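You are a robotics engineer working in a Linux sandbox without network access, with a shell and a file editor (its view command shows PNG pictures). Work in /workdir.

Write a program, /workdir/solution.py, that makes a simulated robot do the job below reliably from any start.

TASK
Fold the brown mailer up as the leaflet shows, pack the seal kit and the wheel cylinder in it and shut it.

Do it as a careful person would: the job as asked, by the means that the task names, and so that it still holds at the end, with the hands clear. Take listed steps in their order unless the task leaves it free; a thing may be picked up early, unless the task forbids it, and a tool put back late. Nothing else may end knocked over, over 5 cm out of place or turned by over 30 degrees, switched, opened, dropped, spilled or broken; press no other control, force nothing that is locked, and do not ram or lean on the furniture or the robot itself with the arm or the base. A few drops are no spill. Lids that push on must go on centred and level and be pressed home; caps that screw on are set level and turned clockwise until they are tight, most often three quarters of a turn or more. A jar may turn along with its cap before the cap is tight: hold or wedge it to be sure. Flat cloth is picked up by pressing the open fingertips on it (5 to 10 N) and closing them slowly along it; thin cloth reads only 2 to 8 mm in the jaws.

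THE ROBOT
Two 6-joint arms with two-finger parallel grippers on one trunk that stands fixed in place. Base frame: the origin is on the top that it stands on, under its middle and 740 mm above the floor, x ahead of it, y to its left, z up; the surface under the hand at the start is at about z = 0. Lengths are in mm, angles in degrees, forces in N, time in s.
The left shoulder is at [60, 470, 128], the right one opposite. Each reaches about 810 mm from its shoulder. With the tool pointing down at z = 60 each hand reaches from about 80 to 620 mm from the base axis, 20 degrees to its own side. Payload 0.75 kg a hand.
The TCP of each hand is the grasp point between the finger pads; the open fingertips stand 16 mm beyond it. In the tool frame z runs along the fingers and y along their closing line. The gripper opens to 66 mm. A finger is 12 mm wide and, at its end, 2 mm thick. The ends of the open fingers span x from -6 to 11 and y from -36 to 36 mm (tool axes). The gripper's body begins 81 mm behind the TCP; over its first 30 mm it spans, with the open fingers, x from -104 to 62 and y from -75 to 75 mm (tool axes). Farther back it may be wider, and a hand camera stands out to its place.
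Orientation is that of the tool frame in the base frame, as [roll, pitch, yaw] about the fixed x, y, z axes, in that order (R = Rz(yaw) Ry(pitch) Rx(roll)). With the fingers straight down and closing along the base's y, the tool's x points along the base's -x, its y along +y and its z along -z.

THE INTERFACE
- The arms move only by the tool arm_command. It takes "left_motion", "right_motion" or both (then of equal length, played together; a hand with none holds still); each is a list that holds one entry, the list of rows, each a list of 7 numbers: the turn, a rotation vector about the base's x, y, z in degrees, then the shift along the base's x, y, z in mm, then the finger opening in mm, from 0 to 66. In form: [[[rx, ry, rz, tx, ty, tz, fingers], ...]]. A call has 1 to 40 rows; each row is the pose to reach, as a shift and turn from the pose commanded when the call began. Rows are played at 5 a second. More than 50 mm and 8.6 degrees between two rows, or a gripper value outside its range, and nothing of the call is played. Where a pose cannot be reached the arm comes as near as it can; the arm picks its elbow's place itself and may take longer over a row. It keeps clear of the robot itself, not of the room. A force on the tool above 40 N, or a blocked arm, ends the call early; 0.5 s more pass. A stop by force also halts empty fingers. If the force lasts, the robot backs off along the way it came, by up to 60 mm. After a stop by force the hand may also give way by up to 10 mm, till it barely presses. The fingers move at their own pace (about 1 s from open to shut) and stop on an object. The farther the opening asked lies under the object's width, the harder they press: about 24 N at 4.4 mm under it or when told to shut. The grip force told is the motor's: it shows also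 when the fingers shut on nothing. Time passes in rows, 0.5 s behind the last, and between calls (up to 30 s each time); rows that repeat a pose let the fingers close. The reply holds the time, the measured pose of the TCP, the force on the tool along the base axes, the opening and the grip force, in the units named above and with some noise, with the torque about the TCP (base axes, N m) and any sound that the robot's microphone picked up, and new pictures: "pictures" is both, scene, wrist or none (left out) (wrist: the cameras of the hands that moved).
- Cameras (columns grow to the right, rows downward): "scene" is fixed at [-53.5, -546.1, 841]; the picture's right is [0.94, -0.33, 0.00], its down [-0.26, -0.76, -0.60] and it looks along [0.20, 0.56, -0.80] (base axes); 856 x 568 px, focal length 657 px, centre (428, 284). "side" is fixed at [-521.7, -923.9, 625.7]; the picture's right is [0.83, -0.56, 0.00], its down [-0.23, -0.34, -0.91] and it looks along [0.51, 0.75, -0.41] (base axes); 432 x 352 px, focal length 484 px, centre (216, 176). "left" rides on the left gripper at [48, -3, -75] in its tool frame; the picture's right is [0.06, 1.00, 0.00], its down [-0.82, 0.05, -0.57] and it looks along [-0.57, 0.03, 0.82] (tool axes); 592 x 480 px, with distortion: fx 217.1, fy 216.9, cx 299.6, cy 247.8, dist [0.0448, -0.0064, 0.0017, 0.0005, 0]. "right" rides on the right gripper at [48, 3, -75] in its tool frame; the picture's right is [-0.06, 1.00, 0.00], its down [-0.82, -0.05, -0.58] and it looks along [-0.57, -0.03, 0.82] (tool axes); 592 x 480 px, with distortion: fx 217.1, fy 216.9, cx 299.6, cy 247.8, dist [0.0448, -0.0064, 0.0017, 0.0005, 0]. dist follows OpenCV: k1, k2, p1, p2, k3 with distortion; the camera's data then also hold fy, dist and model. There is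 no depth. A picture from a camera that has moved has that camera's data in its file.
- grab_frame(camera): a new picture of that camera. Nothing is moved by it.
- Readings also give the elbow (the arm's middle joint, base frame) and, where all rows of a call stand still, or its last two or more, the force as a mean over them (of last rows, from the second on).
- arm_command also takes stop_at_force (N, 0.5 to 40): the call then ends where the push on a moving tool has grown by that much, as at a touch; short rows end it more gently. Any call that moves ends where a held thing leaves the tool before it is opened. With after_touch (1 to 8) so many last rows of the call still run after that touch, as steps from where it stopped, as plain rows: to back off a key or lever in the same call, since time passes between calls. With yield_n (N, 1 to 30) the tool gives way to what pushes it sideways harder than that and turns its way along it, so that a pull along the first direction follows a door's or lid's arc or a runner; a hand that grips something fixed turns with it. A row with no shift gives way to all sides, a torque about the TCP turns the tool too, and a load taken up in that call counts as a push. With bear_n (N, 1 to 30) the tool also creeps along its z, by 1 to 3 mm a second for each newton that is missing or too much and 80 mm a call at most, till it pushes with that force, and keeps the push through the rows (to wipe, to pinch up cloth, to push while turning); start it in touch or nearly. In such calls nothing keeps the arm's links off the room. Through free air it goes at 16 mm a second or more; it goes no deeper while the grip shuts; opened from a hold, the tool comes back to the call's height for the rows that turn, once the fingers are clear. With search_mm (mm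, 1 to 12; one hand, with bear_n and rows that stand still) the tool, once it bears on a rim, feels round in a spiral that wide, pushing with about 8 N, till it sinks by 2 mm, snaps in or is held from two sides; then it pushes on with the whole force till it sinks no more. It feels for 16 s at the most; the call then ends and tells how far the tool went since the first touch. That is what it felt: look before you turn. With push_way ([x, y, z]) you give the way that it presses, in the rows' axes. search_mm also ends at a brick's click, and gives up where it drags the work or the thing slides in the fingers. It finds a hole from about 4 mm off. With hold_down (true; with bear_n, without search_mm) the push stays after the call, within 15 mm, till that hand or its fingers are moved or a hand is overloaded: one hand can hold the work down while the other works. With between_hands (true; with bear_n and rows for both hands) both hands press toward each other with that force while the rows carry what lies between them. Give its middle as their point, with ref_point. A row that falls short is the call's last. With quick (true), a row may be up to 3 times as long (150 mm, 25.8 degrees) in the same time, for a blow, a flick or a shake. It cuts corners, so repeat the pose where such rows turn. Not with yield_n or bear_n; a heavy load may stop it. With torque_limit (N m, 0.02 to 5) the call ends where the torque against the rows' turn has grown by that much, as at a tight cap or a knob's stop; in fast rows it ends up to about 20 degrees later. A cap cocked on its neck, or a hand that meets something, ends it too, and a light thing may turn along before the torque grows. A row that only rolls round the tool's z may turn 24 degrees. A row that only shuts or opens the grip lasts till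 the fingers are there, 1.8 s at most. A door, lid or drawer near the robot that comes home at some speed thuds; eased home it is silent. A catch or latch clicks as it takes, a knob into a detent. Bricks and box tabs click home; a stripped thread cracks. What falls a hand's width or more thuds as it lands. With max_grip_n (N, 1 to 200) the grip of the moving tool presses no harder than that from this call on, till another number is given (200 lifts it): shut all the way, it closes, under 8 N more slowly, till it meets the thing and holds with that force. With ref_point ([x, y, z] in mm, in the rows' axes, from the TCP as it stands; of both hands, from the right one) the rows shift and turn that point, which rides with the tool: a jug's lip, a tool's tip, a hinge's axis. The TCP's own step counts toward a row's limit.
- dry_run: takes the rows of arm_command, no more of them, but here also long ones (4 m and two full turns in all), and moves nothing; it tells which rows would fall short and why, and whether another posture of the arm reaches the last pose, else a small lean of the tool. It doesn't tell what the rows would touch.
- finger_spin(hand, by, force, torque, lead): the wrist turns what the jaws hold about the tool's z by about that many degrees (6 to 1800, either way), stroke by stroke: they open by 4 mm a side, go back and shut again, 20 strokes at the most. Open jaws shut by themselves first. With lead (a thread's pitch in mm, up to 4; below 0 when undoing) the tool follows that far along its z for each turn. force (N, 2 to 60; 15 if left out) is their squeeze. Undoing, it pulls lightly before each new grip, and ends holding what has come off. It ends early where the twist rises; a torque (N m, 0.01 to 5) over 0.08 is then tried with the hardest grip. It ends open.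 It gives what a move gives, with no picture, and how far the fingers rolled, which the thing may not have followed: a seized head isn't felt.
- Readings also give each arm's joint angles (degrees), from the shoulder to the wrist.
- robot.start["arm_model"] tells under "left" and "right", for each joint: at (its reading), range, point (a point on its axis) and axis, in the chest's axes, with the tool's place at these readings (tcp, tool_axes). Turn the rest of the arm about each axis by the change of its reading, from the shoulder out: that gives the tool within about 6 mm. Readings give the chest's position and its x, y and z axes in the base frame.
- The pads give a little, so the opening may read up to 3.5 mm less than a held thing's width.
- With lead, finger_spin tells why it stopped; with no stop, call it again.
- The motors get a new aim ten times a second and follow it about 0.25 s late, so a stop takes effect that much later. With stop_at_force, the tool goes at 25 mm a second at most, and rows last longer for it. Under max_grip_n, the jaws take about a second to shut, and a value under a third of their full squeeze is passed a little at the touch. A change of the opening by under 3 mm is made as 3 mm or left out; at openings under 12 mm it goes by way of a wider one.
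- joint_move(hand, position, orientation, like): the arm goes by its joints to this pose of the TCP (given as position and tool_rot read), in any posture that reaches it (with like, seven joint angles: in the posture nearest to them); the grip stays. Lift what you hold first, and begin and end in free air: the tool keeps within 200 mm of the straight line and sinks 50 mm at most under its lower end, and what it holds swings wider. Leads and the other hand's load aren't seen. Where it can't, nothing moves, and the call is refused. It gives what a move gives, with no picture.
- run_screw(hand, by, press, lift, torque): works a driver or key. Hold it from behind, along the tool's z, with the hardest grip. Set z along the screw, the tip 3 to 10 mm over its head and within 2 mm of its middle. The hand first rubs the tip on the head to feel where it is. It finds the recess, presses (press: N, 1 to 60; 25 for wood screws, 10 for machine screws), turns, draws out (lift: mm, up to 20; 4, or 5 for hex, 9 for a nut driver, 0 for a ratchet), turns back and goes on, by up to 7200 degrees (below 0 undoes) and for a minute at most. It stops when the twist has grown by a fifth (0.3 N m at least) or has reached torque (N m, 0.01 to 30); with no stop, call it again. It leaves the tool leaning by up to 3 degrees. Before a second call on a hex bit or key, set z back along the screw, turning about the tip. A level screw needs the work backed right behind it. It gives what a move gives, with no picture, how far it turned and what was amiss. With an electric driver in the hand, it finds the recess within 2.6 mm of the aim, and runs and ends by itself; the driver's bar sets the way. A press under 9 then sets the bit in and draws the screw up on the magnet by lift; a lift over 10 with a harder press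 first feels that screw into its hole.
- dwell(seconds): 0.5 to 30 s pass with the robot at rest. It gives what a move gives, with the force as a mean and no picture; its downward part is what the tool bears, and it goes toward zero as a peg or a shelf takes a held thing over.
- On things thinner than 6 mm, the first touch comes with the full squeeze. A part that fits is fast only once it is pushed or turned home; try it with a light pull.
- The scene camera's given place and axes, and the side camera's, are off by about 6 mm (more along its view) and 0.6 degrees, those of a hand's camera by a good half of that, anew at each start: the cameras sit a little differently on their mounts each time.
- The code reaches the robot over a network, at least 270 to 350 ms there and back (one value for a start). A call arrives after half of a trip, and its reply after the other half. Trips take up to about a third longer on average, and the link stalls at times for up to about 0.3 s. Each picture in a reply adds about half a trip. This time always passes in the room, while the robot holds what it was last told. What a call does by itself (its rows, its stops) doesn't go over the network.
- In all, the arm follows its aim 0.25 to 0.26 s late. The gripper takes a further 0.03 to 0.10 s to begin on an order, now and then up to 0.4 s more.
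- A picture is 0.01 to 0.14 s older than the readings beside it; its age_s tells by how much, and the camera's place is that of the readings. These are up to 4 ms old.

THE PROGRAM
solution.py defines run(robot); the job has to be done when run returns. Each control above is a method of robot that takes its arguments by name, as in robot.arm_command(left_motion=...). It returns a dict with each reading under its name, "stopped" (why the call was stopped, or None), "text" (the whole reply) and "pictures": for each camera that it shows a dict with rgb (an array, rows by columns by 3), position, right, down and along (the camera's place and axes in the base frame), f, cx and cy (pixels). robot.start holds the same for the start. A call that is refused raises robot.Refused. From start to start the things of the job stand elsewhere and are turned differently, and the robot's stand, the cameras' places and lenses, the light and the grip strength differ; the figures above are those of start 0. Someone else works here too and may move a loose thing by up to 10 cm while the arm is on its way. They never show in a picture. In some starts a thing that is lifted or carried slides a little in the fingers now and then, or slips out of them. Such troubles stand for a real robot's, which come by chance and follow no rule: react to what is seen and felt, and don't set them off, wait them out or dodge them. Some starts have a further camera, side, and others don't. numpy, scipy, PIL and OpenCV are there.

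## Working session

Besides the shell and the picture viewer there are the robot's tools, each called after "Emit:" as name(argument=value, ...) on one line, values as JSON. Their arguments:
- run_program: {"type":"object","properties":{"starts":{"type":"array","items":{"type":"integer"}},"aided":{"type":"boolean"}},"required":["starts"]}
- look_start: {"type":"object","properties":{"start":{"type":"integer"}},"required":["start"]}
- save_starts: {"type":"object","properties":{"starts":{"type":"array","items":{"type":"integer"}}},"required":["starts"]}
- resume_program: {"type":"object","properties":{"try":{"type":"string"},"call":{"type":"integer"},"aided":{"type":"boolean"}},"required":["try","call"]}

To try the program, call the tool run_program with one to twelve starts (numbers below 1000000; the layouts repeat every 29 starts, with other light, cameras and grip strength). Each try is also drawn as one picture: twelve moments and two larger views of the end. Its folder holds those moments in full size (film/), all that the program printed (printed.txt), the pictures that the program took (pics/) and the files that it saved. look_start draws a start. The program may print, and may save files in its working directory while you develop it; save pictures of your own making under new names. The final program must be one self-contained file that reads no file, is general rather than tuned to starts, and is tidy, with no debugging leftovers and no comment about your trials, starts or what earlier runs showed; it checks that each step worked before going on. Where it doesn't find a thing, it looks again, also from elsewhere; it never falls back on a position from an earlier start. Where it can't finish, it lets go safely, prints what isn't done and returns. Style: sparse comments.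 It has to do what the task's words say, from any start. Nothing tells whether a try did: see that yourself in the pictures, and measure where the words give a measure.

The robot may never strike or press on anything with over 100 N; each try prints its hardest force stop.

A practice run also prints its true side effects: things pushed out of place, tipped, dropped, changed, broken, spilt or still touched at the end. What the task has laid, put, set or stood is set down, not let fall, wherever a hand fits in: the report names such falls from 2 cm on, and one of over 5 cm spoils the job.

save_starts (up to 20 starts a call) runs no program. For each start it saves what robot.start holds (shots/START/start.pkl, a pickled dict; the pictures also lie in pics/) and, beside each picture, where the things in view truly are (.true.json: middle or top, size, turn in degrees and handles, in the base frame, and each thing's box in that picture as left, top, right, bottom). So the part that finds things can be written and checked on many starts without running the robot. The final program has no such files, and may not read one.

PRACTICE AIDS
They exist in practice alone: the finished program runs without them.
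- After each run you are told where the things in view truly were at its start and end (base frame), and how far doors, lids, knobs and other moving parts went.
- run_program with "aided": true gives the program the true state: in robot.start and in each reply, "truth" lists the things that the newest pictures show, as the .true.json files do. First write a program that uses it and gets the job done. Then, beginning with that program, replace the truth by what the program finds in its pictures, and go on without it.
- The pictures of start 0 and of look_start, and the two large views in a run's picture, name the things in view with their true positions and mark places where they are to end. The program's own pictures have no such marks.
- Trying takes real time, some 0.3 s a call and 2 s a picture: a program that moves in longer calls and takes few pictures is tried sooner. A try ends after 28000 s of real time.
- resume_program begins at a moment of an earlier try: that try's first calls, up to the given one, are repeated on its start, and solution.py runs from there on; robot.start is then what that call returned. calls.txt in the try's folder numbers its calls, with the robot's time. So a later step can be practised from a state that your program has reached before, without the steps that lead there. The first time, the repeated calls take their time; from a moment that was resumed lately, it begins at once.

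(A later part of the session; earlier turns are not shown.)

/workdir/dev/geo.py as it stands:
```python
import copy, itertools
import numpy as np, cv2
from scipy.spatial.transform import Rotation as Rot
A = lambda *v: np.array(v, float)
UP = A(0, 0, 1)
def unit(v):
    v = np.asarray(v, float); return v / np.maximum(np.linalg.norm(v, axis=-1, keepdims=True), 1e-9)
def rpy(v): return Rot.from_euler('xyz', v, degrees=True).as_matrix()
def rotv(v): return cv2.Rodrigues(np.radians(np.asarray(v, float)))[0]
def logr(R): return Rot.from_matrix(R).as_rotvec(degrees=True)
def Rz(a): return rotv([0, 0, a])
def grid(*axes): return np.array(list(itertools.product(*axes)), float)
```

```bash
cd /workdir; sed -n 170,320p dev/job.py; cat dev/dbg.py
```

```text
    b.go({h: way[:6:-1] + ([(s.at(-22, -102, 30),), (s.at(-25, -130, 90),)] if more else [(s.at(15 * e, -125, 27),), (s.at(10 * e, -170, 70),)])}, speed=20); look(b, **(s.all(fear=85, front=80 if s.k > 0 else 88) if more else s.all(bear=48)))
def ear_b1(b, s): sweep(b, s, 'bear', 1, lambda a: s.aim(85, 53, 0))
def ear_b2(b, s):
    m, h = b.box, s.work; hold_ears(b, s); lean = 80 if s.k > 0 else 90; m.angle['back'] = lean; R0, R1 = ((34, 43, 150), (38, 42, 150)) if s.k > 0 else [(26, 35, 147)] * 2
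    at = s.face('bear', 82.5, -121, blend(s, -35, 145, R0, R1), top=26); a0 = s.angle('bear') - 15; p, Q = at(a0)
    travel(b, h, (p + s.way(-15, -60, 25), Q), (p + s.way(-10, -28, 0), Q)); b.go({h: [(p,)]}, speed=15); peek(b, 'ready')
    follow(b, h, arc(at, a0, 168, 16), tries=1, most=10); peek(b, 'over', 'scene', **s.all(bear=163))
    b.go({h: arc(at, 168, 60, 14) + [(s.at(10, -150, 50),)]}); look(b, **s.all(bear=87, back=lean))
def ear_f(b, s): sweep(b, s, 'fear', -1, blend(s, 90, 150, (78, 50, -8), (91, 48, -8)), [(102, 34, 29, 0), (116, 35, 31, 0), (128, 35, 33, 0), (140, 36, 33, 0), (152, 36, 33, 0), (164, 36, 33, 0), (176, 36, 33, 0)])
def upright(b, s, name):
    """Nudges the front or back wall to just short of upright, where the side wall fits over its ear."""
    m, h = b.box, s.work; hold_side(b, s); Q = s.aim(88, 30, 0) if name == 'front' else s.aim(80, 50, 0); over = 3
    def at(a, way):
        if name == 'front': return s.face('front', -102, -62, Q, inner=way < 0)(a)
        return s.face('lid', 200, -60, Q, inner=way < 0)(m.angle['lid'], back=a)
    for _ in range(4):
        a = m.angle[name]; way = np.sign(87.5 - a); p = at(a - way * (11 if name == 'front' else 5), way)[0]; outside = p + s.way(0, -75, 45)
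        if abs(a - 87.5) < 2: break
        travel(b, h, (outside, Q), (p + s.way(0, -35, 20), Q)); b.settle({h: (p, Q)}, n=2); follow(b, h, [at(87.5 + way * over, way)], tries=2, most=6, near=1); peek(b, 'nudge', 'scene')
        b.go({h: [(p,), (outside,)]}, speed=12); look(b, 5, **{name: 87}); over = np.clip(over + (87.5 - m.angle[name]) * way, 0, 12)
def front_upright(b, s): upright(b, s, 'front')
def back_upright(b, s): upright(b, s, 'back')
def lid_back(b, s):
    """Bends the lid back, out of the hands' way."""
    m, h = b.box, s.work; hold_side(b, s); Q = s.aim(38, 42, 150); k = dict(m.angle); mix = lambda name, to, t: k[s.n(name)] + (to - k[s.n(name)]) * t
    at = lambda t: (s.on('wing', 188, -100, 7, lid=mix('lid', -42, t), wing=mix('wing', -28, t)), Q)
    travel(b, h, (at(-.25)[0] + s.way(0, -10, 0), Q)); b.go({h: [at(t) for t in np.linspace(0, 1, 5)]}, speed=15); peek(b, 'bent', 'scene', lid=-40, wingR=-25)
    b.go({h: [at(t) for t in (.75, .5, .25, 0)] + [(s.at(0, -130, 150),)]}, speed=15); look(b, **s.all(lid=-14, wing=-3))
def curl(a): return dict(outer=a, top=6 + a * .06, inner=10 + a * .2)
def side_up(b, s):
    h = s.work; hold_side(b, s); scoop(b, h, s.n('inner'), (-6, -223 * s.k), 90 * s.k, -90 * s.k); Q = h.aimed()[1]; off = pad(Q, 66); at = lambda a: (s.on('inner', -6, -200, 0, **curl(a)), Q)
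    b.go({h: arc(at, s.angle('outer') + 2, 74, 8)}, off=off, speed=15); peek(b, 'up', 'scene', **s.all(**curl(74)))
    b.go({h: arc(at, 74, 25, 8) + [(at(25)[0] + s.way(0, -45, 0),)]}, off=off, speed=20); look(b, **s.all(**curl(36)))
def side_over(b, s):
    """Rolls the side flap over the ears with open jaws and pinches it shut. Then the jaws slide down it with a light grip, which drags its tab into the slot."""
    m, h = b.box, s.work; hold_side(b, s); Q = lambda t: rotv(m.way(0, -15, 0)) @ s.aim(90, t, 90); lead = lambda w: finger(Q(0), s.way(0, 1, 0), w)
    e = s.on('inner', -10, -223, 0); top = lambda a: s.on('inner', -10, -223, 0, **curl(a)) + s.way(0, -6, -13)
    travel(b, h, (e + s.way(0, -60, 60), s.aim(90, 12, 0)), (e + s.way(0, -40, 0), Q(8)), (e + s.way(0, -25, -13), Q(8)), grip=66, off=lead(66)); h.learn()
    b.go({h: [(top(a),) for a in np.linspace(s.angle('outer'), 75, 4)]}, off=lead(66), speed=15); look(b, **s.all(**curl(75)))
    at = lambda outer, g, tilt, w: (s.on('inner', -10, -213, 0, outer=outer, top=g * .47, inner=g * .53) - Q(tilt) @ (lead(w) - TIP), Q(tilt), w)
    lag = steer(b, h, [at(*k) for k in ((84, 50, 10, 66), (86, 75, 12, 66), (88, 100, 12, 64), (90, 120, 12, 56), (90, 135, 10, 48), (90, 148, 8, 39), (90, 158, 6, 31))])
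    b.go({h: [(h.tip() * UP + s.at(-10, -85, 1.5) + lag * A(1, 1, 0), Q(4), 0)]}, hold=8); peek(b, 'pinch', h.name, **s.all(outer=90, top=76, inner=103, fear=90, bear=90)); show(b, 'pinch', h); h.rebase()
    for grip, force in ((10, 22), (12, 26)):
        b.go({h: [(None,)]}, hold=4, max_grip_n=grip); r = b.go({h: [(None,)]}, hold=8, bear_n=force, **DOWNWARD); peek(b, 'bear', h.name, **s.all(top=90, inner=90)); show(b, 'bear', h)
        if 'click' in r['text']: break
    p = h.aimed()[0]; b.go({h: [(p + 15 * UP,), (None, None, 34)]}, speed=8, hold=3); b.go({h: [(p + 95 * UP,)]}, speed=15, hold=0, max_grip_n=200); b.resync(h)
    look(b, **s.all(outer=90, top=90, inner=90, fear=90, bear=90))
def wall_pose(s, lean): return s.at(-8, -83.5, 44), rotv(s.m.way(0, -lean, 0)) @ s.aim(90, 0, 90)
def cross(b):
    m, s = b.box, Side(b, 'R'); let_go(b, [b.L], 110); travel(b, b.L, (m.at(-30, 120, 190), b.L.aimed()[1]), grip=66)
    carry(b, b.R, lambda: wall_pose(s, 16), *STATIONS['L']); park(b, s)
def flip_left(b): raise_edge(b, b.L, 'innerL')
def hold_right(b):
    travel(b, b.L, (b.box.at(-20, 230, 150), b.box.aim(-90, 30, 0))); hold_ears(b, Side(b, 'L'))
def leave(b):
    L, R, m = b.L, b.R, b.box; travel(b, L, (m.at(-40, 230, 190), m.aim(-90, 20, 0))); let_go(b, [R], 120); look(b)
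def item(b, name):
    peek(b, 'goods', 'right', 'scene')
    t = TRUTH.get(name) or {t['name']: t for t in b.r.start['truth']}[name]; yaw = t['yaw']
    return A(*t['centre'][:2], 0) + Rz(yaw) @ A(0, 6.5 * (name != 'seal kit'), 0), yaw
def put(b, name, along, z, width, v, turn, lean=0):
    """Carries a thing into the tray. It is held along from its middle, with the fingertips z above the board."""
    m, h = b.box, b.R; p, yaw = item(b, name); yaw += turn; hand = rotv([lean, 0, 0]) @ aim(0, 13 + along / 3, 180); Q = Rz(yaw) @ hand; p = p + Rz(yaw) @ A(along, 0, 12 + z)
    travel(b, h, (p + 110 * UP, Q), grip=66); peek(b, 'high', 'right'); b.go({h: [(p + 40 * UP,)]}, speed=20); b.settle({h: (p + 35 * UP, Q)}); peek(b, 'above', 'right')
    b.go({h: [(p,)]}, speed=10); b.settle({h: (p, Q)}, n=1); b.go({h: [(None, None, 0)]}, hold=7); low = h.tip()[2]; show(b, 'grip', h)
    b.go({h: [(p + 120 * UP,)]}, speed=15); peek(b, 'lifted', 'right'); Q = Rz(m.yaw) @ hand; p = m.at(2 + along, v, low - 9)
    travel(b, h, (p + m.way(0, -60, 100), Q), (p + 90 * UP, Q)); b.settle({h: (p + 80 * UP, Q)}); look(b); b.go({h: [(p + 10 * UP,)]}, speed=12); b.settle({h: (p + 6 * UP, Q)}, n=2)
    b.go({h: [(p,)]}, speed=4); show(b, 'down', h); peek(b, 'down', 'right'); b.go({h: [(None, None, width + 12)]}, hold=4); b.go({h: [(p + 85 * UP,)]}, speed=15); look(b)
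    log('  ', name, TRUTH.get(name) and (m.local(A(*TRUTH[name]['centre'])), TRUTH[name]['yaw'], TRUTH[name]['tilt']))
def solvable(b, name, along):
    """Of the two ways to take a thing, the one that leaves the wrist the most room."""
    p, yaw = item(b, name); q = [b.R.kin.solve(p + 40 * UP, aim(yaw + t, 11, 180)) for t in (0, 180)]
    return 180 * int(np.argmin([999 if k is None else abs(k[5]) for k in q]))
def pack(b):
    travel(b, b.R, (A(300, -130, 190), aim(70, 0, 0)))
    turn = solvable(b, 'wheel cylinder', 15)
    put(b, 'seal kit', 4, 4, 46, -19, solvable(b, 'seal kit', 0)); put(b, 'wheel cylinder', 15, 7, 26, 30 if turn else 38, turn, 12)
    travel(b, b.R, (b.box.at(-50, -60, 130), b.R.aimed()[1]), (b.box.at(-60, -200, 150), b.box.aim(90, 30, 0)))
def park(b, s): travel(b, s.work, (s.at(-50, -270, 150), s.aim(90, 30, 0)), grip=36)
def grip_wall(b, s):
    """Takes the side wall in the jaws and bears down on it. The other hand lets go of its wall."""
    h = s.work; p, Q = wall_pose(s, 33)
    if b.holding(h, 'wall'): return
    loose(b, Side(b, 'L' if s.k > 0 else 'R')); travel(b, h, (p - 100 * Q[:, 2] + s.way(0, -60, 0), Q), grip=40); clasp(b, h, lambda: wall_pose(s, 33)); b.press([h], 12, 'wall'); show(b, 'wall', h); look(b)
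def loose(b, s):
    if b.holding(s.work, 'wall'): unclasp(b, s.work); park(b, s)
def wing(b, s):
    """Turns a wing in with the flank of a finger on its edge, then pinches it flat on the lid."""
    m, h = b.box, s.work; grip_wall(b, Side(b, 'L' if s.k > 0 else 'R')); lid = m.angle['lid']; Q = lambda heading: s.aim(heading, np.interp(heading, (60, 103), (36, 56)), 0)
    def at(a, give, heading):
        m.angle['lid'] = lid + give; return s.face('wing', 160, -115, Q(heading))(a)
    p, R = at(s.angle('wing') - 16, 0, 90); travel(b, h, (p + s.way(0, -70, 40), R)); b.go({h: [(p,)]}, speed=15); h.learn(); peek(b, 'ready')
    steer(b, h, [at(*k) for k in ((15, 7, 88), (30, 12, 76), (45, 15, 62), (60, 14, 55), (75, 12, 60), (90, 8, 80))]); m.angle['lid'] = max(lid, 0); R = Q(103)
    at = lambda a, w, R=R: (s.on('wing', 168, -117, -2, wing=a) - R @ (finger(R, s.way(-1, 0, 0), w) - TIP), R, w)
    way = [at(*k) for k in ((90, 64), (104, 54), (120, 45), (138, 36), (154, 27))]; lag = steer(b, h, [at(90, 64, Q(85))] + way)
    b.go({h: [(s.on('lid', 168, -42, 3) + lag, R, 0)]}, hold=7); peek(b, 'pinch', h.name, **s.all(wing=175))
    b.go({h: way[::-1] + [(way[0][0] + s.way(0, -50, 30),)]}, speed=14); look(b, **s.all(wing=97, lid=0))
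def astride(m, tilt): return rotv(m.way(0, tilt, 0)) @ m.aim(-90, np.interp(tilt, (-25, 0), (16, 32)), 0)
def tuck_down(b):
    """Folds the tuck flap by pressing down on its edge with the flat of a finger, which leaves the lid standing."""
    m, h = b.box, b.L; loose(b, Side(b, 'R')); look(b); Q = m.aim(-22, 63, -90); k = m.angle; under = TIP + A(0, 2 + .44 * 22, 0) * -np.sign(Q[2, 1]) - A(0, 0, 22)
    at = lambda lid, a: (m.on('tuck', 274, 10, 0, lid=lid, tuck=a) - Q @ (under - TIP), Q); p = at(k['lid'], k['tuck'])[0]
    travel(b, h, (p + m.way(-70, 110, 10), Q), (p + m.way(-40, 20, 18), Q)); b.go({h: [(p + 14 * UP,)]}); b.settle({h: (p + 10 * UP, Q)}, n=1); peek(b, 'ready')
    way = [at(*k) for k in ((k['lid'], k['tuck']), (k['lid'], 28), (0, 45), (0, 62), (0, 80))] + [(m.on('tuck', 252, 0, -2, lid=0, tuck=a), Q) for a in (98, 115, 135)]
    steer(b, h, way); b.go({h: way[:2:-1] + [(way[3][0] + m.way(-30, 60, 25),)]}, speed=14); look(b, lid=0, tuck=72)
def corner(m, lid, a, tilt, r=29):
    """The jaws astride the crease between lid and tuck flap, the front finger r from it on the flap."""
    Q = astride(m, tilt); y = Q[:, 1] * np.sign(Q[:, 1] @ m.way(1, 0, 0)); p = m.on('tuck', 216 + r, 10, 0, lid=lid, tuck=a); F, t = m.frames(lid=lid)['lid']
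    w = (t - p) @ F[:, 2] / (y @ F[:, 2]); return p + y * w / 2, Q, w
def close(b):
    """Takes the corner of lid and tuck flap in the jaws, leads the flap in behind the front wall, and presses the lid home."""
    m, h = b.box, b.L; Q = lambda t: astride(m, t); k = m.angle
    at = lambda lid, a, r, t, w, off=1.5: (m.on('tuck', 216 + r, 10, -off, lid=lid, tuck=a) - Q(t) @ (finger(Q(t), m.way(-1, 0, 0), w) - TIP), Q(t), w)
    p = at(k['lid'], k['tuck'], 36, 0, 66, 18)[0]; travel(b, h, (p + m.way(-15, 140, 10), Q(0)), (p + m.way(0, 80, 10), Q(0)), grip=66); b.go({h: [(p,)]}); h.learn(); peek(b, 'ready')
    steer(b, h, [at(*k) for k in ((k['lid'] + 4, 82, 36, 4, 66), (6, 100, 32, 10, 60), (6, 120, 29, 16, 46))])
    steer(b, h, [corner(m, lid, 122, tilt) for lid, tilt in ((6, 20), (18, 10), (30, -2), (42, -13), (52, -22), (60, -26), (67, -28))])
    at = lambda a, t, w: (m.on('lid', 190, 10, -1, lid=a) - Q(t) @ (finger(Q(t), m.way(1, 0, 0), w) - TIP), Q(t), w)
    steer(b, h, [at(*k) for k in ((67, -12, 48), (68, 2, 66), (75, 8, 66), (82, 10, 66), (88, 10, 66), (92, 10, 66), (95, 10, 66))]); show(b, 'shut', h)
    b.go({h: [(h.tip() + 80 * UP,)]}, speed=10); b.call('dwell', seconds=3); look(b, lid=90, tuck=92, wingL=90, wingR=90)
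def side_steps(end):
    yield ear_b1, end, dict(bear=(30, 130))
    yield ear_b2, end, dict(bear=(82, 130))
    yield ear_f, end, dict(fear=(80, 130))
    yield side_up, end, dict(outer=(20, 80))
    if end == 'R': yield from ((front_upright, end, dict(front=(85, 90.5))), (back_upright, end, dict(back=(85, 90))))
    yield side_over, end, dict(outer=(82, 100), inner=(70, 115))
STEPS = [(start, '', {}), (turn1, '', {}), (flips, '', {}), (back_up, '', dict(back=(15, 110))), (back_over, '', dict(back=(88, 110))), (turn2, '', {}),
         (front_up, '', dict(front=(30, 110))), (front_over, '', dict(front=(88, 110))), (hold_left, '', {}), *side_steps('R'), (lid_back, 'R', dict(lid=(-40, -7))),
         (cross, '', {}), (flip_left, '', {}), (hold_right, '', {}), *side_steps('L'), (leave, '', {}), (pack, '', {}),
         (wing, 'R', dict(wing=(88, 130))), (wing, 'L', dict(wing=(88, 130))), (tuck_down, '', dict(tuck=(62, 120))), (close, '', dict(lid=(86, 100)))]
def perform(b, step, end, goal):
    """Does a step until the creases stand within its goal."""
    s = Side(b, end or 'R'); goal = s.all(**goal); met = lambda: all(lo <= b.box.angle[k] <= hi for k, (lo, hi) in goal.items())
    for _ in range(3):
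        if goal and met(): return
        try:
            step(b, s) if end else step(b)
            if met(): return
            log('  NOT MET', {k: round(b.box.angle[k]) for k in goal})
        except Blocked:
            log('  BLOCKED'); peek(b, 'blocked', 'scene', 'left', 'right')
            for h in b.hands:
                if h not in b.holds: back_out(b, h)
            look(b, 30, **{k: (b.box.angle[k] + lo) / 2 for k, (lo, _) in goal.items()})
    if not (goal and met()): raise Failed
import pickle, os, json
LOG = open('log.txt', 'w')
np.set_printoptions(precision=1, suppress=True, linewidth=200)
def log(*a): print(*a, file=LOG, flush=True)
MOCK = os.getcwd().startswith('/tmp/mock')
WATCH, ALL = False, ('scene', 'left', 'right')
TRUTH, TRACE, N, STEP = {}, [], [0], ['']
NAMES = {'front wall': 'front', 'back wall': 'back', 'lid': 'lid', 'tuck flap': 'tuck'}
for _s, _n in (('left', 'L'), ('right', 'R')):
    NAMES.update({_s + k: v + _n for k, v in ((' front ear', 'fear'), (' back ear', 'bear'), (' lid wing', 'wing'), (' outer wall', 'outer'), (' wall top', 'top'), (' inner wall', 'inner'))})
KNOWN = tuple(h + k + ':' for h in ('left_', 'right_') for k in ('position', 'tool_rot', 'force', 'torque', 'gripper_width', 'gripper_force', 'joint angles', 'elbow')) + ('time_s', 'chest', 'taken', 'stops so', 'left_mean', 'right_mean', 'left joints allow', 'right joints allow', 'left_still', 'right_still')
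def take(r):
    for x in r.get('truth') or []:
        k = x['name'].replace('brown mailer ', ''); TRUTH[NAMES.get(k, k)] = x
_call = Bot.call
def _logged(s, name, **a):
    N[0] += 1; r = _call(s, name, **a); take(r)
    if name == 'grab_frame' and STEP[0] == 'start' and not MOCK: pickle.dump((r, s.last), open('%03d_tour_%s.pkl' % (N[0], a['camera']), 'wb'))
    for l in r.get('text', '').split('\n'):
        if l and not l.startswith(KNOWN) and name != 'grab_frame' and not MOCK: log(N[0], '>>', l.replace('; the commanded pose is now the measured one', '').replace('(the readings are from after the stop)', '')[:230])
    return r
Bot.call = _logged
def show(b, tag, *hs, off=TIP):
    m = b.box
    for h in hs or (b.L, b.R):
        log(N[0], tag, h.name[0], 'tip', m.local(h.tip(off)), 'err', (h.tip(off) - h.aimed(off)[0]) @ Rz(m.yaw), 'F', (h.get('force') @ Rz(m.yaw)).round(), 'w', h.width())
def snap(b, tag, cams, **info):
    TRUTH.clear()
    for c in cams:
        r = b.call('grab_frame', camera=c)
        pickle.dump((r, dict(b.last, step=STEP[0], box=copy.deepcopy(vars(b.box)), holds=[h.name for h in b.holds], **info)), open('%03d_%s_%s.pkl' % (N[0], tag, c), 'wb'))
    t = TRUTH.get('brown mailer')
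    log(N[0], tag, 't', b.last['time_s'], t and (t['centre'], t['yaw'] + 90, t['tilt']), ' '.join('%s=%.0f' % (k, TRUTH[k]['now']) for k in PANELS if abs(TRUTH.get(k, {}).get('now', 0)) >= 1.5))
def peek(b, tag, *cams, **expect):
    if MOCK: b.r.expect(b, STEP[0] + ':' + tag, expect)
    elif WATCH or tag in ALWAYS: snap(b, tag, cams or ('scene',))
def pin(b, place):
    t = TRUTH.get('brown mailer'); log('  free place', place.x, t and (t['centre'], t['yaw'] + 90))
    if t and PIN: place.mean = A(*t['centre'][:2], place.x[2] + (t['yaw'] + 90 - place.x[2] + 180) % 360 - 180); place.doubt = A(.3, .3, .3)
def true_look(b, doubt=12, place=None, was=None, **expect):
    m = b.box
    if MOCK: return b.r.expect(b, STEP[0] + ':look', dict(expect, **({} if place is None else dict(pose=place))))
    snap(b, 'look', ('scene', 'left', 'right'), args=dict(doubt=doubt, place=place, was=was, **expect)); t = TRUTH.get('brown mailer')
    if t: m.p, m.yaw = A(*t['centre'][:2], 0), m.yaw + (t['yaw'] + 90 - m.yaw + 180) % 360 - 180
    m.angle.update({k: TRUTH[k]['now'] for k in PANELS if 'now' in TRUTH.get(k, {})})
def mock_start(b):
    b.rigs = {}
    for poses in TOUR: b.go({h: h.swing(A(*k[:3]), aim(*k[3:]), 66) for h, k in zip(b.hands, poses)}, speed=42, turn=7.8); peek(b, 'tour')
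ALWAYS, PIN, STOP = ('blocked', 'goods', 'high', 'above', 'lifted', 'down', 'pinch', 'up', 'over', 'ear'), True, None
def run(robot):
    """Runs the steps; /workdir/resume.pkl (if there) is the state saved after one of them."""
    old = pickle.load(open('/workdir/resume.pkl', 'rb')) if os.path.exists('/workdir/resume.pkl') else None
    if old: robot.start.setdefault('arm_model', old['arm_model'])
    b = Bot(robot); model = robot.start['arm_model']; take(robot.start); todo = [(f.__name__ + e, f, e, g) for f, e, g in STEPS]; names = [k[0] for k in todo]
    if STOP: todo = todo[:names.index(STOP) + 1]
    if MOCK: robot.bot = b; todo[0] = ('start', mock_start, '', {})
    if old:
        b.rigs = {k: Guess(x, 1e-3) for k, x in old['rigs'].items()}
        for h in b.hands: vars(h).update(old[h.name]); h.real = h.kin.warped(b.rigs[h.name].x)
        vars(b.box).update(old['box']); vars(b).update(old['bot']); N[0] = old['n']; b.holds = {h: old['holds'][h.name] for h in b.hands if h.name in old['holds']}
        todo = todo[names.index(old['step']) + 1:]
        if MOCK: robot.place(old)
    for name, *step in todo:
        log('==', name); STEP[0] = name
        try: perform(b, *step)
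        except Failed as e: log('FAILED', name); print('FAILED', name); MOCK or snap(b, 'failed', ('scene', 'left', 'right')); return
        st = dict(step=name, n=N[0], arm_model=model, box=vars(b.box), last={k: v for k, v in b.last.items() if k != 'pictures'}, holds={h.name: k for h, k in b.holds.items()},
                  bot={k: v for k, v in vars(b).items() if k not in ('r', 'last', 'box', 'L', 'R', 'rigs', 'hands', 'holds')}, rigs={k: g.x for k, g in b.rigs.items()})
        for h in b.hands: st[h.name] = {k: v for k, v in vars(h).items() if k not in ('bot', 'kin', 'real')}
        pickle.dump(st, open('state_%s.pkl' % name, 'wb'))
```

```bash
cd /workdir; cat mock.py dev/chk.py dev/vt.py dev/plan.py dev/ed.py b.sh rs.py a.sh v.py
```

```text
#!/usr/bin/env python3
"""mock.py START [draw az el tag...]: run solution.py on ideal kinematics; reports reach and clearances per call"""
import sys,os,pickle,json,glob,numpy as np
sys.path.insert(0,'/workdir/dev');import util
s=int(sys.argv[1]);D='/tmp/mock'+os.environ.get('J','');os.makedirs(D,exist_ok=True);os.chdir(D);ARG=sys.argv[2:]
exec(compile(open('/workdir/solution.py').read(),'solution.py','exec'));exec(open('/workdir/dev/chk.py').read())
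st=pickle.load(open(f'/workdir/shots/{s}/start.pkl','rb'))
TT=[{t['name']:t for f in glob.glob(f'/workdir/shots/{k}/pics/*.true.json') for t in json.load(open(f))['things']} for k in range(29)];T=TT[s]
ROOM=[];HIT={}
for k,t in enumerate(TT):
    if t is T or not os.environ.get('OWN'):
        for c in([leaflet(t['box leaflet'])] if 'box leaflet' in t else [])+goods(t): c.name=c.name[0]+str(k);ROOM.append((c,I3))
IMS=[];SUM={}
if os.environ.get('ST'): STATIONS.update(eval('dict(%s)'%os.environ['ST']))
if os.environ.get('STOP'): STOP=os.environ['STOP']
_log=log
def log(*a):
    _log(*a)
    if a[0]=='UNREACHABLE': k=STEP[0]+' UNR'+a[1][0];SUM[k]=min(SUM.get(k,(0,)),(-a[4],'',''))
class M:
    class Refused(Exception):pass
    def __init__(s):
        s.start=dict(st,truth=list(T.values()));s.s={k:v for k,v in s.start.items() if k not in('pictures','text')};s.worst={};s.first=True
        s.k={h:Kin(st['arm_model'][h],A(0,0,128)) for h in('left','right')};s.q={h:s.k[h].q0 for h in s.k};s.hist={h:[] for h in s.k};s.w={h:66 for h in s.k}
    def place(s,old):
        s.first=False
        for h in s.k: s.k[h]=Kin(old['arm_model'][h],A(0,0,128));s.q[h]=s.k[h].ik(*old[h]['cmd'],old[h]['aim'])[0];s.w[h]=old[h]['grip'];s.qa=None
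        s.s=s.bot.last=old['last']
    def parts(s):
        return {h:hand_parts(s.k[h],s.q[h]-H.lead(s.q[h]),s.w[h]) for h,H in(('left',s.bot.L),('right',s.bot.R))}
    def note(s,k,d):
        if d[0]<s.worst.get(k,(99,))[0]: s.worst[k]=d
    def check(s,moved):
        P=s.parts();s.note('hh',near(P['left'],P['right']))
        import inspect
        if any(f.function=='travel' for f in inspect.stack(0)):
            for h in moved: s.note(h[0]+'way',near(P[h],box_parts(s.bot.box)))
        for h in moved:
            X=[x for x in P[h] if x[0].name!='tip'];s.note(h[0]+'wp',(abs(s.q[h][4])-10,'',''));s.note(h[0]+'fix',near(P[h],[(c,I3) for c in FIX+ARMBASE]));s.note(h[0]+'low',lowest([x for x in X if x[0].name!='finger']))
            for r in ROOM:
                d=near(X[2:],[r],25)[0]
                if d<6 and STEP[0]!='pack': D=HIT.setdefault(STEP[0]+' '+h[0],{});D[r[0].name]=min(D.get(r[0].name,99),round(d))
    def expect(s,b,tag,e):
        m=b.box
        if s.first: t=T['brown mailer'];m.p,m.yaw=A(*t['centre'][:2],0),t['yaw']+90;s.first=False
        if 'pose' in e: x,y,m.yaw=e.pop('pose');m.p=A(x,y,0)
        m.angle.update(e);P=s.parts();B=box_parts(m)
        for h in P: s.note(h[0]+'box',near([x for x in P[h] if x[0].name!='tip'],[x for x in B if x[0].name!='base']))
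        if os.environ.get('SUM'):
            for k,d in s.worst.items():
                if k[1:] not in('box',) and d[0]<dict(h=22,fix=20,wp=8,way=6,low=8,room=10)[k[1:]]: SUM[tag.split(':')[0]+' '+k]=min(SUM.get(tag.split(':')[0]+' '+k,(99,)),d)
            s.worst={};return
        print(tag,*([s.q[h][3:].round() for h in s.q] if os.environ.get('Q') else []),' '.join('%s:%.0f(%s/%s)'%(k,*d) for k,d in s.worst.items() if d[0]<(25 if k=='hh' or 'fix' in k else 1 if d[1]=='finger' else 12)));s.worst={}
        if ARG and any(a in tag for a in ARG[3:]):
            for az in ARG[1].split(','):
                im=draw([((235,190,130),B),((120,150,255),P['left']),((120,230,140),P['right']),((200,200,200),[(c,I3) for c in FIX])],m.yaw+float(az),float(ARG[2]),m.at(20,0,80),520);cv2.putText(im,tag,(3,14),0,.5,(255,0,0));IMS.append(im)
    def arm_command(s,**a):
        hs=[h for h in s.k if h+'_motion' in a];P0={h:s.k[h].fk(s.q[h]) for h in hs};PP=dict(P0)
        for i in range(len(a[hs[0]+'_motion'][0])):
            big=0
            for h in hs:
                r=a[h+'_motion'][0][i];p,R=P0[h][0]+r[3:6],rotv(r[:3])@P0[h][1];pp,RR=PP[h];PP[h]=p,R;big+=np.linalg.norm(p-pp)+np.linalg.norm(logr(R@RR.T))
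                assert np.linalg.norm(p-pp)<50 and np.linalg.norm(logr(R@RR.T))<8.6,('row too long',h,p-pp,logr(R@RR.T))
                s.q[h],e=s.k[h].ik(p,R,s.q[h]);s.hist[h].append(s.q[h]);s.w[h]=59 if r[6]==45 else r[6]
            if big>3: s.check(hs)
        s.s=dict(s.s,stopped=None,text='click')
        for h in hs:
            q=np.zeros(7);q[JOINTS]=qa=s.q[h]-getattr(s.bot,h[0].upper()).lead(s.q[h]);p,R=s.k[h].fk(qa)
            s.s.update({h+'_position':p,h+'_tool_rot':Rot.from_matrix(R).as_euler('xyz',degrees=True),h+'_joint angles':q,h+'_gripper_width':s.w[h]})
        return s.s
    def dwell(s,**a): return s.s
    def joint_move(s,hand,position,orientation):
        s.q[hand]=s.k[hand].ik(A(*position),rpy(orientation),s.q[hand])[0];return s.arm_command(**{hand+"_motion":[[[0,0,0,0,0,0,s.w[hand]]]]})
    def grab_frame(s,camera): return dict(truth=s.start['truth'],pictures={})
m=M()
try: run(m);print('mock ok')
except Exception as e:
    import traceback;tb=traceback.extract_tb(e.__traceback__);L=open('/workdir/solution.py').read().split('\n');print('FAIL',repr(e),[(t.name,t.lineno,L[t.lineno-1].strip()[:90] if 'solution' in t.filename else '') for t in tb[3:6]])
print('; '.join('%s %.0f%s'%(k,d[0],'(%s/%s)'%d[1:] if d[1] else '') for k,d in SUM.items()))
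print('; '.join(k+' '+','.join('%s:%d'%x for x in D.items()) for k,D in HIT.items()))
for h,v in m.hist.items():
    if len(v)>1:print(h,np.min(v,0).round(),np.max(v,0).round(),'maxstep',np.abs(np.diff(v,axis=0)).max(0).round())
if IMS: util.save(util.grid(IMS,min(4,len(IMS))))
"""clearance model (dev only)"""
from scipy.spatial import ConvexHull
import itertools
def boxv(x,y,z): return np.array(list(itertools.product(x,y,z)),float)
class Cvx:
    def __init__(s,name,V,step=7):
        s.name,s.V=name,np.array(V,float);H=ConvexHull(s.V);s.tri=H.simplices;s.triN=H.equations[:,:3]
        s.eq=np.unique(H.equations.round(4),axis=0);E={tuple(sorted(e)) for t in H.simplices for e in itertools.combinations(t,2)}
        s.P=np.vstack([np.linspace(s.V[a],s.V[b],2+int(np.linalg.norm(s.V[a]-s.V[b])/step)) for a,b in E]);s.c=s.V.mean(0);s.r=np.linalg.norm(s.V-s.c,axis=1).max()
def dist(a,Ta,b,Tb,far=40):
    R=Tb[0].T@Ta[0];t=Tb[0].T@(Ta[1]-Tb[1])
    if np.linalg.norm(R@a.c+t-b.c)-a.r-b.r>far: return far
    return min(((a.P@R.T+t)@b.eq[:,:3].T+b.eq[:,3]).max(1).min(),(((b.P-t)@R)@a.eq[:,:3].T+a.eq[:,3]).max(1).min(),far)
def fing(sg,lo): 
    L=[((-3,7),(0,2),16),((-9,12),(1.2,9),0)] if lo else [((-9,12),(1.2,9),0),((-22,22),(3.6,27),-36),((-28,28),(5,32),-53),((-28,28),(5,32),-75)]
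    return Cvx('tip' if lo else 'finger',np.vstack([boxv(x,[sg*k for k in y],[z]) for x,y,z in L]),4)
FING={(sg,lo):fing(sg,lo) for sg in(1,-1) for lo in(0,1)}
BODY=[Cvx('rail',boxv((-33,25),(-75,75),(-105,-75))),Cvx('cam',boxv((25,62),(-9,9),(-95,-72))),Cvx('block',boxv((-115,-55),(-22,22),(-148,-92))),
      Cvx('bracket',boxv((-60,-30),(-20,20),(-150,-115))),Cvx('body',boxv((-33,33),(-33,33),(-225,-105)))]
FORE=Cvx('forearm',boxv((-28,28),(-28,28),(0,300)),15)
ring=lambda r,c:[(c[0]+r*np.cos(a),c[1]+r*np.sin(a),c[2]) for a in np.arange(8)*np.pi/4]
FIX=[Cvx('polefoot',ring(50,(0,0,4))+ring(45,(0,0,60))+ring(30,(-5,0,100))),Cvx('pole',ring(22,(-5,0,90))+ring(22,(-100,0,650)),15)]
ARMBASE=[Cvx('armbase',ring(105,(60,y,4))+ring(65,(60,y,90))) for y in(470,-470)]
PAN={k:Cvx(k,[(u,v,z) for u,v in p[3] for z in(0,3)],5) for k,p in PANELS.items()}
I3=(np.eye(3),np.zeros(3))
def hand_parts(kin,q,w):
    p,R,_,pt=kin.fk(q,True)
    out=[(c,(R,p+R[:,1]*k[0]*w/2)) for k,c in FING.items()]+[(c,(R,p)) for c in BODY]
    return out+[(FORE,(frame(pt[2]-pt[4],[0,0,1]),pt[4]))]
def box_parts(m): return [(PAN[k],T) for k,T in m.frames().items()]
def near(X,Y,far=40): return min(((dist(a,Ta,b,Tb,far),a.name,b.name) for a,Ta in X for b,Tb in Y),default=(far,'',''))
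def lowest(X): return min(((c.V@T[0].T+T[1])[:,2].min(),c.name,'table') for c,T in X)
def leaflet(t):
    R=Rz(t['yaw']+90);return Cvx('leaflet',[R@A(u,v,z)+A(*t['centre'][:2],0) for v in(-210,210) for u,z in((-96,0),(96,0),(50,265),(60,265))],15)
def goods(T):
    a,b=A(*T['seal kit']['centre']),A(*T['wheel cylinder']['centre']);d=a-b;R=Rz(np.degrees(np.arctan2(d[1],d[0])));c=A(*(a+b)[:2]/2,0)
    return [Cvx('board',boxv((-95,95),(-80,80),(0,12))@R.T+c,15),Cvx('goods',boxv((-72,72),(-44,44),(12,39))@R.T+c,15)]
def draw(parts,az,el,ctr,size=380,W=380):
    f=Rz(az)@A(np.cos(np.radians(el)),0,-np.sin(np.radians(el)));r=Rz(az)@A(0,-1,0);d=np.cross(f,r)
    im=np.full((W*4//5,W,3),255,np.uint8);zb=np.full(im.shape[:2],1e9,np.float32);Y,X=np.mgrid[:im.shape[0],:W]
    for col,L in parts:
        for c,T in L:
            V=(c.V@T[0].T+T[1]-ctr)@np.c_[r,d,f];V[:,:2]=V[:,:2]*W/size+(W/2,W*.4)
            for t,n in zip(c.tri,c.triN@T[0].T):
                if n@f>-1e-3: continue
                m=np.zeros(im.shape[:2],np.uint8);cv2.fillConvexPoly(m,np.int32(V[t,:2]*8),1,shift=3)
                k=np.linalg.lstsq(np.c_[V[t,:2],np.ones(3)],V[t,2],rcond=None)[0];z=np.clip(k[0]*X+k[1]*Y+k[2],V[t,2].min(),V[t,2].max())
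                m=(m>0)&(z<zb);zb[m]=z[m];im[m]=np.array(col)*(.6+.4*abs(n@unit([.35,.55,.75])))
    return im
"""vision test helpers"""
import sys,os,time; sys.path.insert(0,'/workdir/dev')
import util; from util import pickle,glob,json
for f in('geo','box','arm','see'): exec(compile(open(f'/workdir/dev/{f}.py').read(),f,'exec'))
np.set_printoptions(precision=1,suppress=True,linewidth=200)
class Rb:
    def __init__(s,start): s.start=start
def mkview(b,name,c,rigs,slack):
    h={'left':b.L,'right':b.R}.get(name)
    for k in (b.L,b.R): k.real=k.kin.warped(rigs[k.name].x)
    return View(c,rigs[name],h,POLE+[x for k in(b.L,b.R) for x in bulk(k,k is h)],slack)
def newrigs(): return {k:Guess(np.zeros(18),SCENE_DOUBT if k=='scene' else ARM_DOUBT) for k in('left','right','scene')}
log=print
def draw(v,bends,W=440,card=False,text=''):
    F=layout(v.place.x,bends.x);im=v.rgb.copy()
    if card: im=np.uint8(np.nan_to_num(v.img[...,2:])*255).repeat(3,2)
    im[v.mask>0]=im[v.mask>0]*.6+(0,0,70);M=np.array([[W/592,0,0],[0,W/592,0]])
    if not v.hand:
        c=F[1][0]+(0,0,40)+F[0][0][:,0]*40;q=v.pixel(c);s=W/2/(260*v.K[0,0]/np.linalg.norm(c-v.p));M=np.array([[s,0,W/2-q[0]*s],[0,s,W*.405-q[1]*s]])
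    im=cv2.warpAffine(im,M,(W,int(W*.81)),flags=cv2.INTER_AREA);f=getattr(v,'found',None)
    if f:
        P=np.einsum('nij,nj->ni',F[0][f['k']],f['at'])+F[1][f['k']]
        for q,w,m,c in zip(v.pixel(P),f['w'],f.get('miss',f['w']*0),f['clear']): cv2.circle(im,tuple(np.int32((M@A(*q,1))*16)),20,(0,230,0) if w>.25 and abs(m)<1.6 else (255,0,0) if c else (0,200,255),-1,cv2.LINE_AA,4)
    cv2.putText(im,text,(3,14),0,.5,(255,255,0),1);return im
"""stance optimiser (dev only): opt(frames(params)->list of (angles, {hand:(p,R,w,off)}), bounds)"""
import sys,pickle,json,glob,time
sys.path.insert(0,'/workdir/dev')
from util import *
for f in('geo','box','arm','chk'): exec(open(f'/workdir/dev/{f}.py').read())
exec(open('/workdir/dev/job.py').read())
ST=pickle.load(open('/workdir/shots/0/start.pkl','rb'))
KIN={h[0].upper():Kin(ST['arm_model'][h],A(0,0,128)) for h in('left','right')}
TT=[{t['name']:t for f in glob.glob(f'/workdir/shots/{k}/pics/*.true.json') for t in json.load(open(f))['things']} for k in range(29)]
class Set:
    def __init__(s,parts):
        s.P=np.vstack([c.P@T[0].T+T[1] for c,T in parts]).astype(np.float32);s.pn=np.concatenate([[c.name]*len(c.P) for c,T in parts])
        N=[c.eq[:,:3]@T[0].T for c,T in parts];s.N=np.vstack(N).astype(np.float32);s.d=np.concatenate([c.eq[:,3]-n@T[1] for n,(c,T) in zip(N,parts)]).astype(np.float32)
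        s.i=np.cumsum([0]+[len(n) for n in N[:-1]]);s.names=[c.name for c,T in parts];s.lo,s.hi=s.P.min(0)-40,s.P.max(0)+40
def half(a,b):
    k=((a.P>b.lo)&(a.P<b.hi)).all(1)
    if not k.any(): return 40,'',''
    D=np.maximum.reduceat(b.N@a.P[k].T+b.d[:,None],b.i,0);j,i=np.unravel_index(D.argmin(),D.shape)
    return float(D[j,i]),a.pn[k][i],b.names[j]
def gap(a,b):
    y=half(b,a);return min(half(a,b),(y[0],y[2],y[1]))
FIXS=Set([(c,I3) for c in FIX+ARMBASE])
def room(skip=(22,),only=None):
    L=[t for k,t in enumerate(TT) if k not in skip and(only is None or k in only)]
    return Set([(leaflet(t['box leaflet']),I3) for t in L if 'box leaflet' in t]),Set([(c,I3) for t in L for c in goods(t)])
LEAF,GOODS=room()
m=Mailer();m.p,m.yaw=A(140,138,0),40.
WARM={}
def score(k,angles,poses,skip=('base',),goods=True):
    m.angle.update(dict.fromkeys(PANELS,0.));m.angle.update(angles);out={};H={}
    B=Set([x for x in box_parts(m) if x[0].name not in skip])
    for h,(p,R,w,off) in poses.items():
        kin=KIN[h];p=p-R@off;q,e=kin.ik(p,R,WARM[k,h]) if (k,h) in WARM else (None,9)
        if e>1 or q[4]<0: q=kin.solve(p,R)
        if q is None: return {h+'reach':(-60-np.linalg.norm(p-R[:,2]*200-kin.point[1])/20,'','')}
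        WARM[k,h]=q;X=hand_parts(kin,q,w);H[h]=Set(X);Y=Set([x for x in X if x[0].name not in('tip','finger')]);Fi=Set([x for x in X if x[0].name=='finger'])
        pt=kin.fk(q,True)[3]
        out[h+'wp']=(min(q[4]-8,124-q[4]+12),'','');out[h+'roll']=(175-max(abs(q[5]),abs(q[3]))+5,'','');out[h+'elbow']=(min(q[2]-15,172-q[2]+10),'','')
        out[h+'fix']=(lambda g:(g[0]-8,*g[1:]))(gap(H[h],FIXS));out[h+'box']=gap(Y,B);g=gap(Fi,B);out[h+'fbox']=(g[0]+14,*g[1:]);out[h+'low']=(Y.P[:,2].min(),'','')
        out[h+'leaf']=half(Y,LEAF)
        if goods: out[h+'goods']=half(Y,GOODS)
    if len(H)>1: out['hh']=(lambda g:(g[0]-6,*g[1:]))(gap(H['L'],H['R']))
    return out
def opt(frames,bounds,secs=40,x0=None,seed=0,cap=25,**kw):
    names=list(bounds);lo,hi=np.array([bounds[n] for n in names],float).T;rng=np.random.default_rng(seed)
    def ev(x):
        return {(k,n):v for k,f in enumerate(frames(**dict(zip(names,x)))) for n,v in score(k,*f,**kw).items()}
    def cost(x): return np.log(np.exp(-np.minimum([v[0] for v in ev(x).values()],cap)/3).sum())*3
    t=time.time();P=[]
    if x0: P.append((cost(x:=np.array(x0,float)),x))
    while time.time()-t<secs*.3: x=rng.uniform(lo,hi);P.append((cost(x),x))
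    P=sorted(P,key=lambda a:a[0])[:4];n=0
    while time.time()-t<secs:
        f=(time.time()-t)/secs;i=n%(len(P) if f<.7 else 1);n+=1
        x=np.clip(P[i][1]+rng.normal(size=len(lo))*(hi-lo)*.2*(1.1-f)*(rng.random(len(lo))<.5),lo,hi);c=cost(x)
        if c<P[i][0]: P[i]=c,x
        if f>.65: P.sort(key=lambda a:a[0])
    for c,x in P[:2 if secs else 1]:
        print('%.0f'%-c,' '.join('%s=%.0f'%a for a in zip(names,x)),'|',' '.join('%d%s:%.0f(%s/%s)'%(*k,*v) for k,v in sorted(ev(x).items(),key=lambda a:a[1][0])[:6]))
    return dict(zip(names,P[0][1]))
def view(frames,x,az=(0,70),el=35,ks=None):
    ims=[]
    for k,(angles,poses) in enumerate(frames(**x)):
        if ks and k not in ks: continue
        score(k,angles,poses);P=[(col,hand_parts(KIN[h],WARM[k,h],poses[h][2])) for h,col in(('L',(120,150,255)),('R',(120,230,140))) if h in poses]
        ims+=[draw([((235,190,130),box_parts(m)),*P,((200,200,200),[(c,I3) for c in FIX])],m.yaw+a,el,m.at(20,0,80),520) for a in az]
    save(grid(ims,min(4,len(ims))))
def holder(u,v,hd,tilt,roll,w=0,z=3):
    R=m.aim(hd,tilt,roll);return m.at(u,v,z)-sole(R,w),R,w,TIP
def pusher(name,spot,angles,R,w=0):
    n=m.frames(**angles)[name][0][:,2];off=pad(R,w) if w else TIP
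    return m.on(name,*spot,0,**angles)-n*nose(R,n),R,w,off
"""tiny edit helper: from ed import *; f('dev/job.py'); rep(a,b); cut(start,end,new); done()"""
S={};cur=[None]
def f(p):
    cur[0]='/workdir/'+p
    if cur[0] not in S: S[cur[0]]=open(cur[0]).read()
def rep(a,b,all=False):
    s=S[cur[0]];assert a in s,'missing: '+a
    assert all or s.count(a)==1,'ambiguous: '+a
    S[cur[0]]=s.replace(a,b)
def cut(a,z,new):
    """replace from the start of a up to (not including) z"""
    s=S[cur[0]];i=s.index(a);j=s.index(z,i+1) if z else len(s);S[cur[0]]=s[:i]+new+s[j:]
def add(new): S[cur[0]]+=new
def done():
    for p,s in S.items(): open(p,'w').write(s)
#!/bin/bash
# b.sh 'python lines': dev build
cd /workdir; (cat dev/geo.py dev/box.py dev/arm.py dev/see.py dev/act.py dev/job.py dev/dbg.py; for a in "$@"; do if [ -f "$a" ]; then cat "$a"; else echo "$a"; fi; done) > solution.py; python3 -m py_compile solution.py
#!/usr/bin/env python3
"""rs.py RUNNO STEP: arm a resume from the state saved after STEP (no args: disarm)"""
import sys,os,glob,pickle,shutil
if len(sys.argv)<2:
    if os.path.exists('/workdir/resume.pkl'): os.remove('/workdir/resume.pkl')
else:
    d=glob.glob('/workdir/runs/%03d*'%int(sys.argv[1]))[0];shutil.copy(f'{d}/state_{sys.argv[2]}.pkl','/workdir/resume.pkl')
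    print('try',os.path.basename(d),'call',pickle.load(open('/workdir/resume.pkl','rb'))['n'])
#!/bin/bash
# a.sh RUN FIRST LAST [regex]: short form of a log: events, and the angles that changed
./l.sh "$1" "$2" "$3" | grep -E " t [0-9]|==|>>|FAIL|BLOCK|NOT MET|UNREA|REFUS|WRONG|${4:-zzzz}" | python3 -c "
import sys,re
A={};P=None
for l in sys.stdin:
    l=l.rstrip();k=re.match(r'(\d+) (\S+) t [\d.]+ (\(.*?\)|None) ?(.*)',l)
    if l.startswith('=='): print('\n'+l[3:],end=': ');continue
    if not k: print('{'+re.sub(r' +',' ',l).replace('the force on the tool passed its limit at ','').replace('stopped in row ','row').replace('[ ','[').strip()[:130]+'}',end=' ');continue
    n=dict(x.split('=') for x in k[4].split());p=re.findall(r'-?\d+(?=\.0)|\d+(?=\)$)',k[3]);p=','.join(p[:2]+p[3:4]+[x for x in p[4:] if x!='0'])
    o=(('('+p+') ' if p!=P else '')+' '.join(a+'='+v for a,v in n.items() if abs(int(v)-A.get(a,0))>1)).strip();P=p
    if o: print(k[1]+('' if k[2]=='look' else k[2]),o,end='; ')
    A.update({a:int(v) for a,v in n.items() if abs(int(v)-A.get(a,0))>1})
print()"
#!/usr/bin/env python3
"""v.py [run] pattern... : montage of saved pkl pictures of a run (default newest)"""
import sys,os; sys.path.insert(0,'/workdir/dev')
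from util import *
a=sys.argv[1:]
runs=sorted(glob.glob('/workdir/runs/*'),key=os.path.getmtime)
run=runs[-1]
if a and a[0].startswith('@'): run=sorted(glob.glob('/workdir/runs/'+a.pop(0)[1:]+'*'))[0]
W=420;n=3
while a and a[0][:2] in('w=','n='):
    k=a.pop(0)
    if k[0]=='w':W=int(k[2:])
    else:n=int(k[2:])
fs=[f for p in a for f in sorted(glob.glob(f'{run}/[0-9]*{p}*.pkl'))]
ims=[]
for f in fs:
    r,last=pickle.load(open(f,'rb'))
    for k,c in r['pictures'].items():
        im=c['rgb']
        if k in('scene','side'):
            m=[t for t in r.get('truth') or [] if t['name']=='brown mailer']
            ctr=np.array(m[0]['centre'] if m else [200,100,0.])+[20,0,50]
            q=proj(c,[ctr])[0];s=230*c['f']/np.linalg.norm(ctr-c['position'])
            M=np.array([[W/2/s,0,W/2-q[0]*W/2/s],[0,W/2/s,W*.405-q[1]*W/2/s]])
            im=cv2.warpAffine(im,M,(W,int(W*.81)),flags=cv2.INTER_CUBIC)
        else: im=cv2.resize(im[::-1,::-1],(W,int(W*.81)),interpolation=cv2.INTER_AREA)
        im=np.ascontiguousarray(im);cv2.putText(im,os.path.basename(f)[:-4],(3,14),0,.5,(255,0,0),1);ims.append(im)
save(grid(ims,min(n,len(ims))))
```

```bash
cd /workdir; ./b.sh 'look = true_look'; time OWN=1 Q=1 STOP=lid_backR ./mock.py 6 | grep -v "^start\|^turn1" | cut -c1-200
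```

```text
flips:look [  2.  86. -65.] [ 17.  63. -51.] 
flips:flip [-42.  28. -21.] [ 17.  63. -51.] 
flips:look [ -0.  75. -64.] [ 17.  63. -51.] lwp:6(/)
flips:look [-5. 72. 48.] [ 17.  63. -51.] 
flips:flip [ 49.  40. -11.] [ 17.  63. -51.] lfix:20(rail/polefoot)
flips:look [-0. 64. 44.] [ 17.  63. -51.] 
flips:look [  6.  61. -20.] [ 17.  63. -51.] 
flips:flip [-39.  57.  42.] [ 17.  63. -51.] lbox:1(finger/lid)
flips:look [ -0.  58. -11.] [ 17.  63. -51.] 
back_up:look [ -0.  58. -11.] [  50.   69. -103.] 
back_up:up [ 39.  88. -15.] [  50.   69. -103.] 
back_up:look [ 31.  87. -45.] [  50.   69. -103.] 
back_over:up [45. 91. 66.] [  50.   69. -103.] lway:4(tip/tuck)
back_over:down [53. 66. 47.] [  50.   69. -103.] lbox:2(cam/lid)
back_over:deep20 [52. 53. 65.] [  50.   69. -103.] hh:23(rail/block)
back_over:deep23 [52. 53. 65.] [  50.   69. -103.] 
back_over:deep25 [52. 53. 65.] [  50.   69. -103.] 
back_over:deep26 [52. 53. 65.] [  50.   69. -103.] 
back_over:look [51. 69. 46.] [  50.   69. -103.] hh:23(rail/block)
turn2:look [ -25.   97. -128.] [ 26.  52. -53.] 
turn2:look [ -28.   70. -173.] [ 26.  52. -53.] 
front_up:look [  -7.   85. -135.] [  63.   43. -102.] 
front_up:up [-50.  54.  16.] [  63.   43. -102.] lfix:18(block/pole)
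front_up:look [-46.  64.  20.] [  63.   43. -102.] 
front_over:ready [-61.  47. -44.] [  63.   43. -102.] lfix:9(block/pole)
front_over:deep22 [-45.  41. -70.] [  63.   43. -102.] 
front_over:deep24 [-45.  41. -70.] [  63.   43. -102.] 
front_over:deep25 [-45.  41. -70.] [  63.   43. -102.] 
front_over:deep26 [-45.  41. -70.] [  63.   43. -102.] 
front_over:look [-48.  56. -61.] [  63.   43. -102.] 
hold_left:look [ 19.  46. 142.] [ 26.  52. -53.] lway:-4(rail/tuck) lbox:-3(rail/tuck)
hold_left:look [ 18.  48. 144.] [ 26.  52. -53.] lbox:-3(rail/tuck)
ear_b1R:look [ 51.  26. 110.] [ 26.  52. -53.] lway:-1(rail/tuck) lbox:6(rail/lid)
ear_b1R:ready [ 51.  26. 110.] [  84.   31. -108.] lbox:6(rail/lid) rbox:6(cam/innerR)
ear_b1R:ear [ 51.  26. 110.] [  92.   25. -112.] lbox:6(rail/lid)
ear_b1R:look [ 51.  26. 110.] [  86.   32. -112.] lbox:6(rail/lid)
ear_b2R:ready [ 51.  26. 110.] [-50.  25. -81.] rwp:12(/) lbox:6(rail/front)
ear_b2R:over [ 51.  26. 110.] [-38.  33. -93.] hh:7(cam/rail) lbox:6(rail/front) rbox:5(block/fearR)
ear_b2R:look [ 51.  26. 110.] [-55.  26. -74.] hh:11(cam/rail) lbox:6(rail/front)
ear_fR:ready [ 51.  26. 110.] [ 128.   15. -130.] rway:10(tip/innerR) rwp:5(/) lbox:6(rail/front)
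ear_fR:ear [ 51.  26. 110.] [ 68.  25. -79.] rwp:5(/) lbox:6(rail/front) rbox:-7(finger/fearR)
ear_fR:look [ 51.  26. 110.] [ 71.  18. -76.] rwp:6(/) lbox:9(rail/front)
side_upR:look [ 53.  28. 105.] [ 71.  18. -76.] 
side_upR:up [ 53.  28. 105.] [32. 45. 39.] rwp:10(/)
side_upR:look [ 53.  28. 105.] [51. 38.  9.] 
front_uprightR:nudge [ 53.  28. 105.] [ 19.  41. -34.] rway:-4(finger/innerR) rbox:-2(finger/front)
front_uprightR:look [ 53.  28. 105.] [ 21.  38. -37.] 
back_uprightR:nudge [ 53.  28. 105.] [ 40.  39. -54.] rbox:-1(finger/lid)
back_uprightR:look [ 53.  28. 105.] [ 45.  47. -63.] 
side_overR:look [ 53.  28. 105.] [  -9.   69. -113.] rbox:1(finger/innerR)
side_overR:steer [ 53.  28. 105.] [  -9.   70. -113.] 
side_overR:steer [ 53.  28. 105.] [  -8.   66. -112.] 
side_overR:steer [ 53.  28. 105.] [  -9.   63. -111.] rbox:-5(finger/topR)
side_overR:steer [ 53.  28. 105.] [  -9.   60. -111.] rbox:-9(rail/innerR)
side_overR:steer [ 53.  28. 105.] [ -10.   62. -110.] rbox:-15(rail/innerR)
side_overR:steer [ 53.  28. 105.] [ -11.   63. -109.] rbox:-15(rail/innerR)
side_overR:steer [ 53.  28. 105.] [ -12.   65. -109.] rbox:-15(rail/innerR)
side_overR:pinch [ 53.  28. 105.] [ -12.   67. -108.] rbox:-6(finger/innerR)
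side_overR:bear [ 53.  28. 105.] [ -12.   67. -108.] rbox:-5(finger/innerR)
side_overR:look [ 53.  28. 105.] [ -12.   81. -111.] 
lid_backR:bent [ 53.  28. 105.] [ -24.   35. -115.] 
lid_backR:look [ 53.  28. 105.] [-34.  38. -98.] 
mock ok
turn2 UNRl -37

left [  -3.  -59.   62.  -61.   16. -173.] [136.  40. 162.  77. 106. 155.] maxstep [ 9.  9.  8. 11. 10. 12.]
right [  45.  -15.   36.  -57.   15. -133.] [ 81.  49. 129. 129. 104.  59.] maxstep [ 5.  9. 20. 14. 12. 13.]
real	0m10.125s
user	0m10.142s
sys	0m0.126s
```

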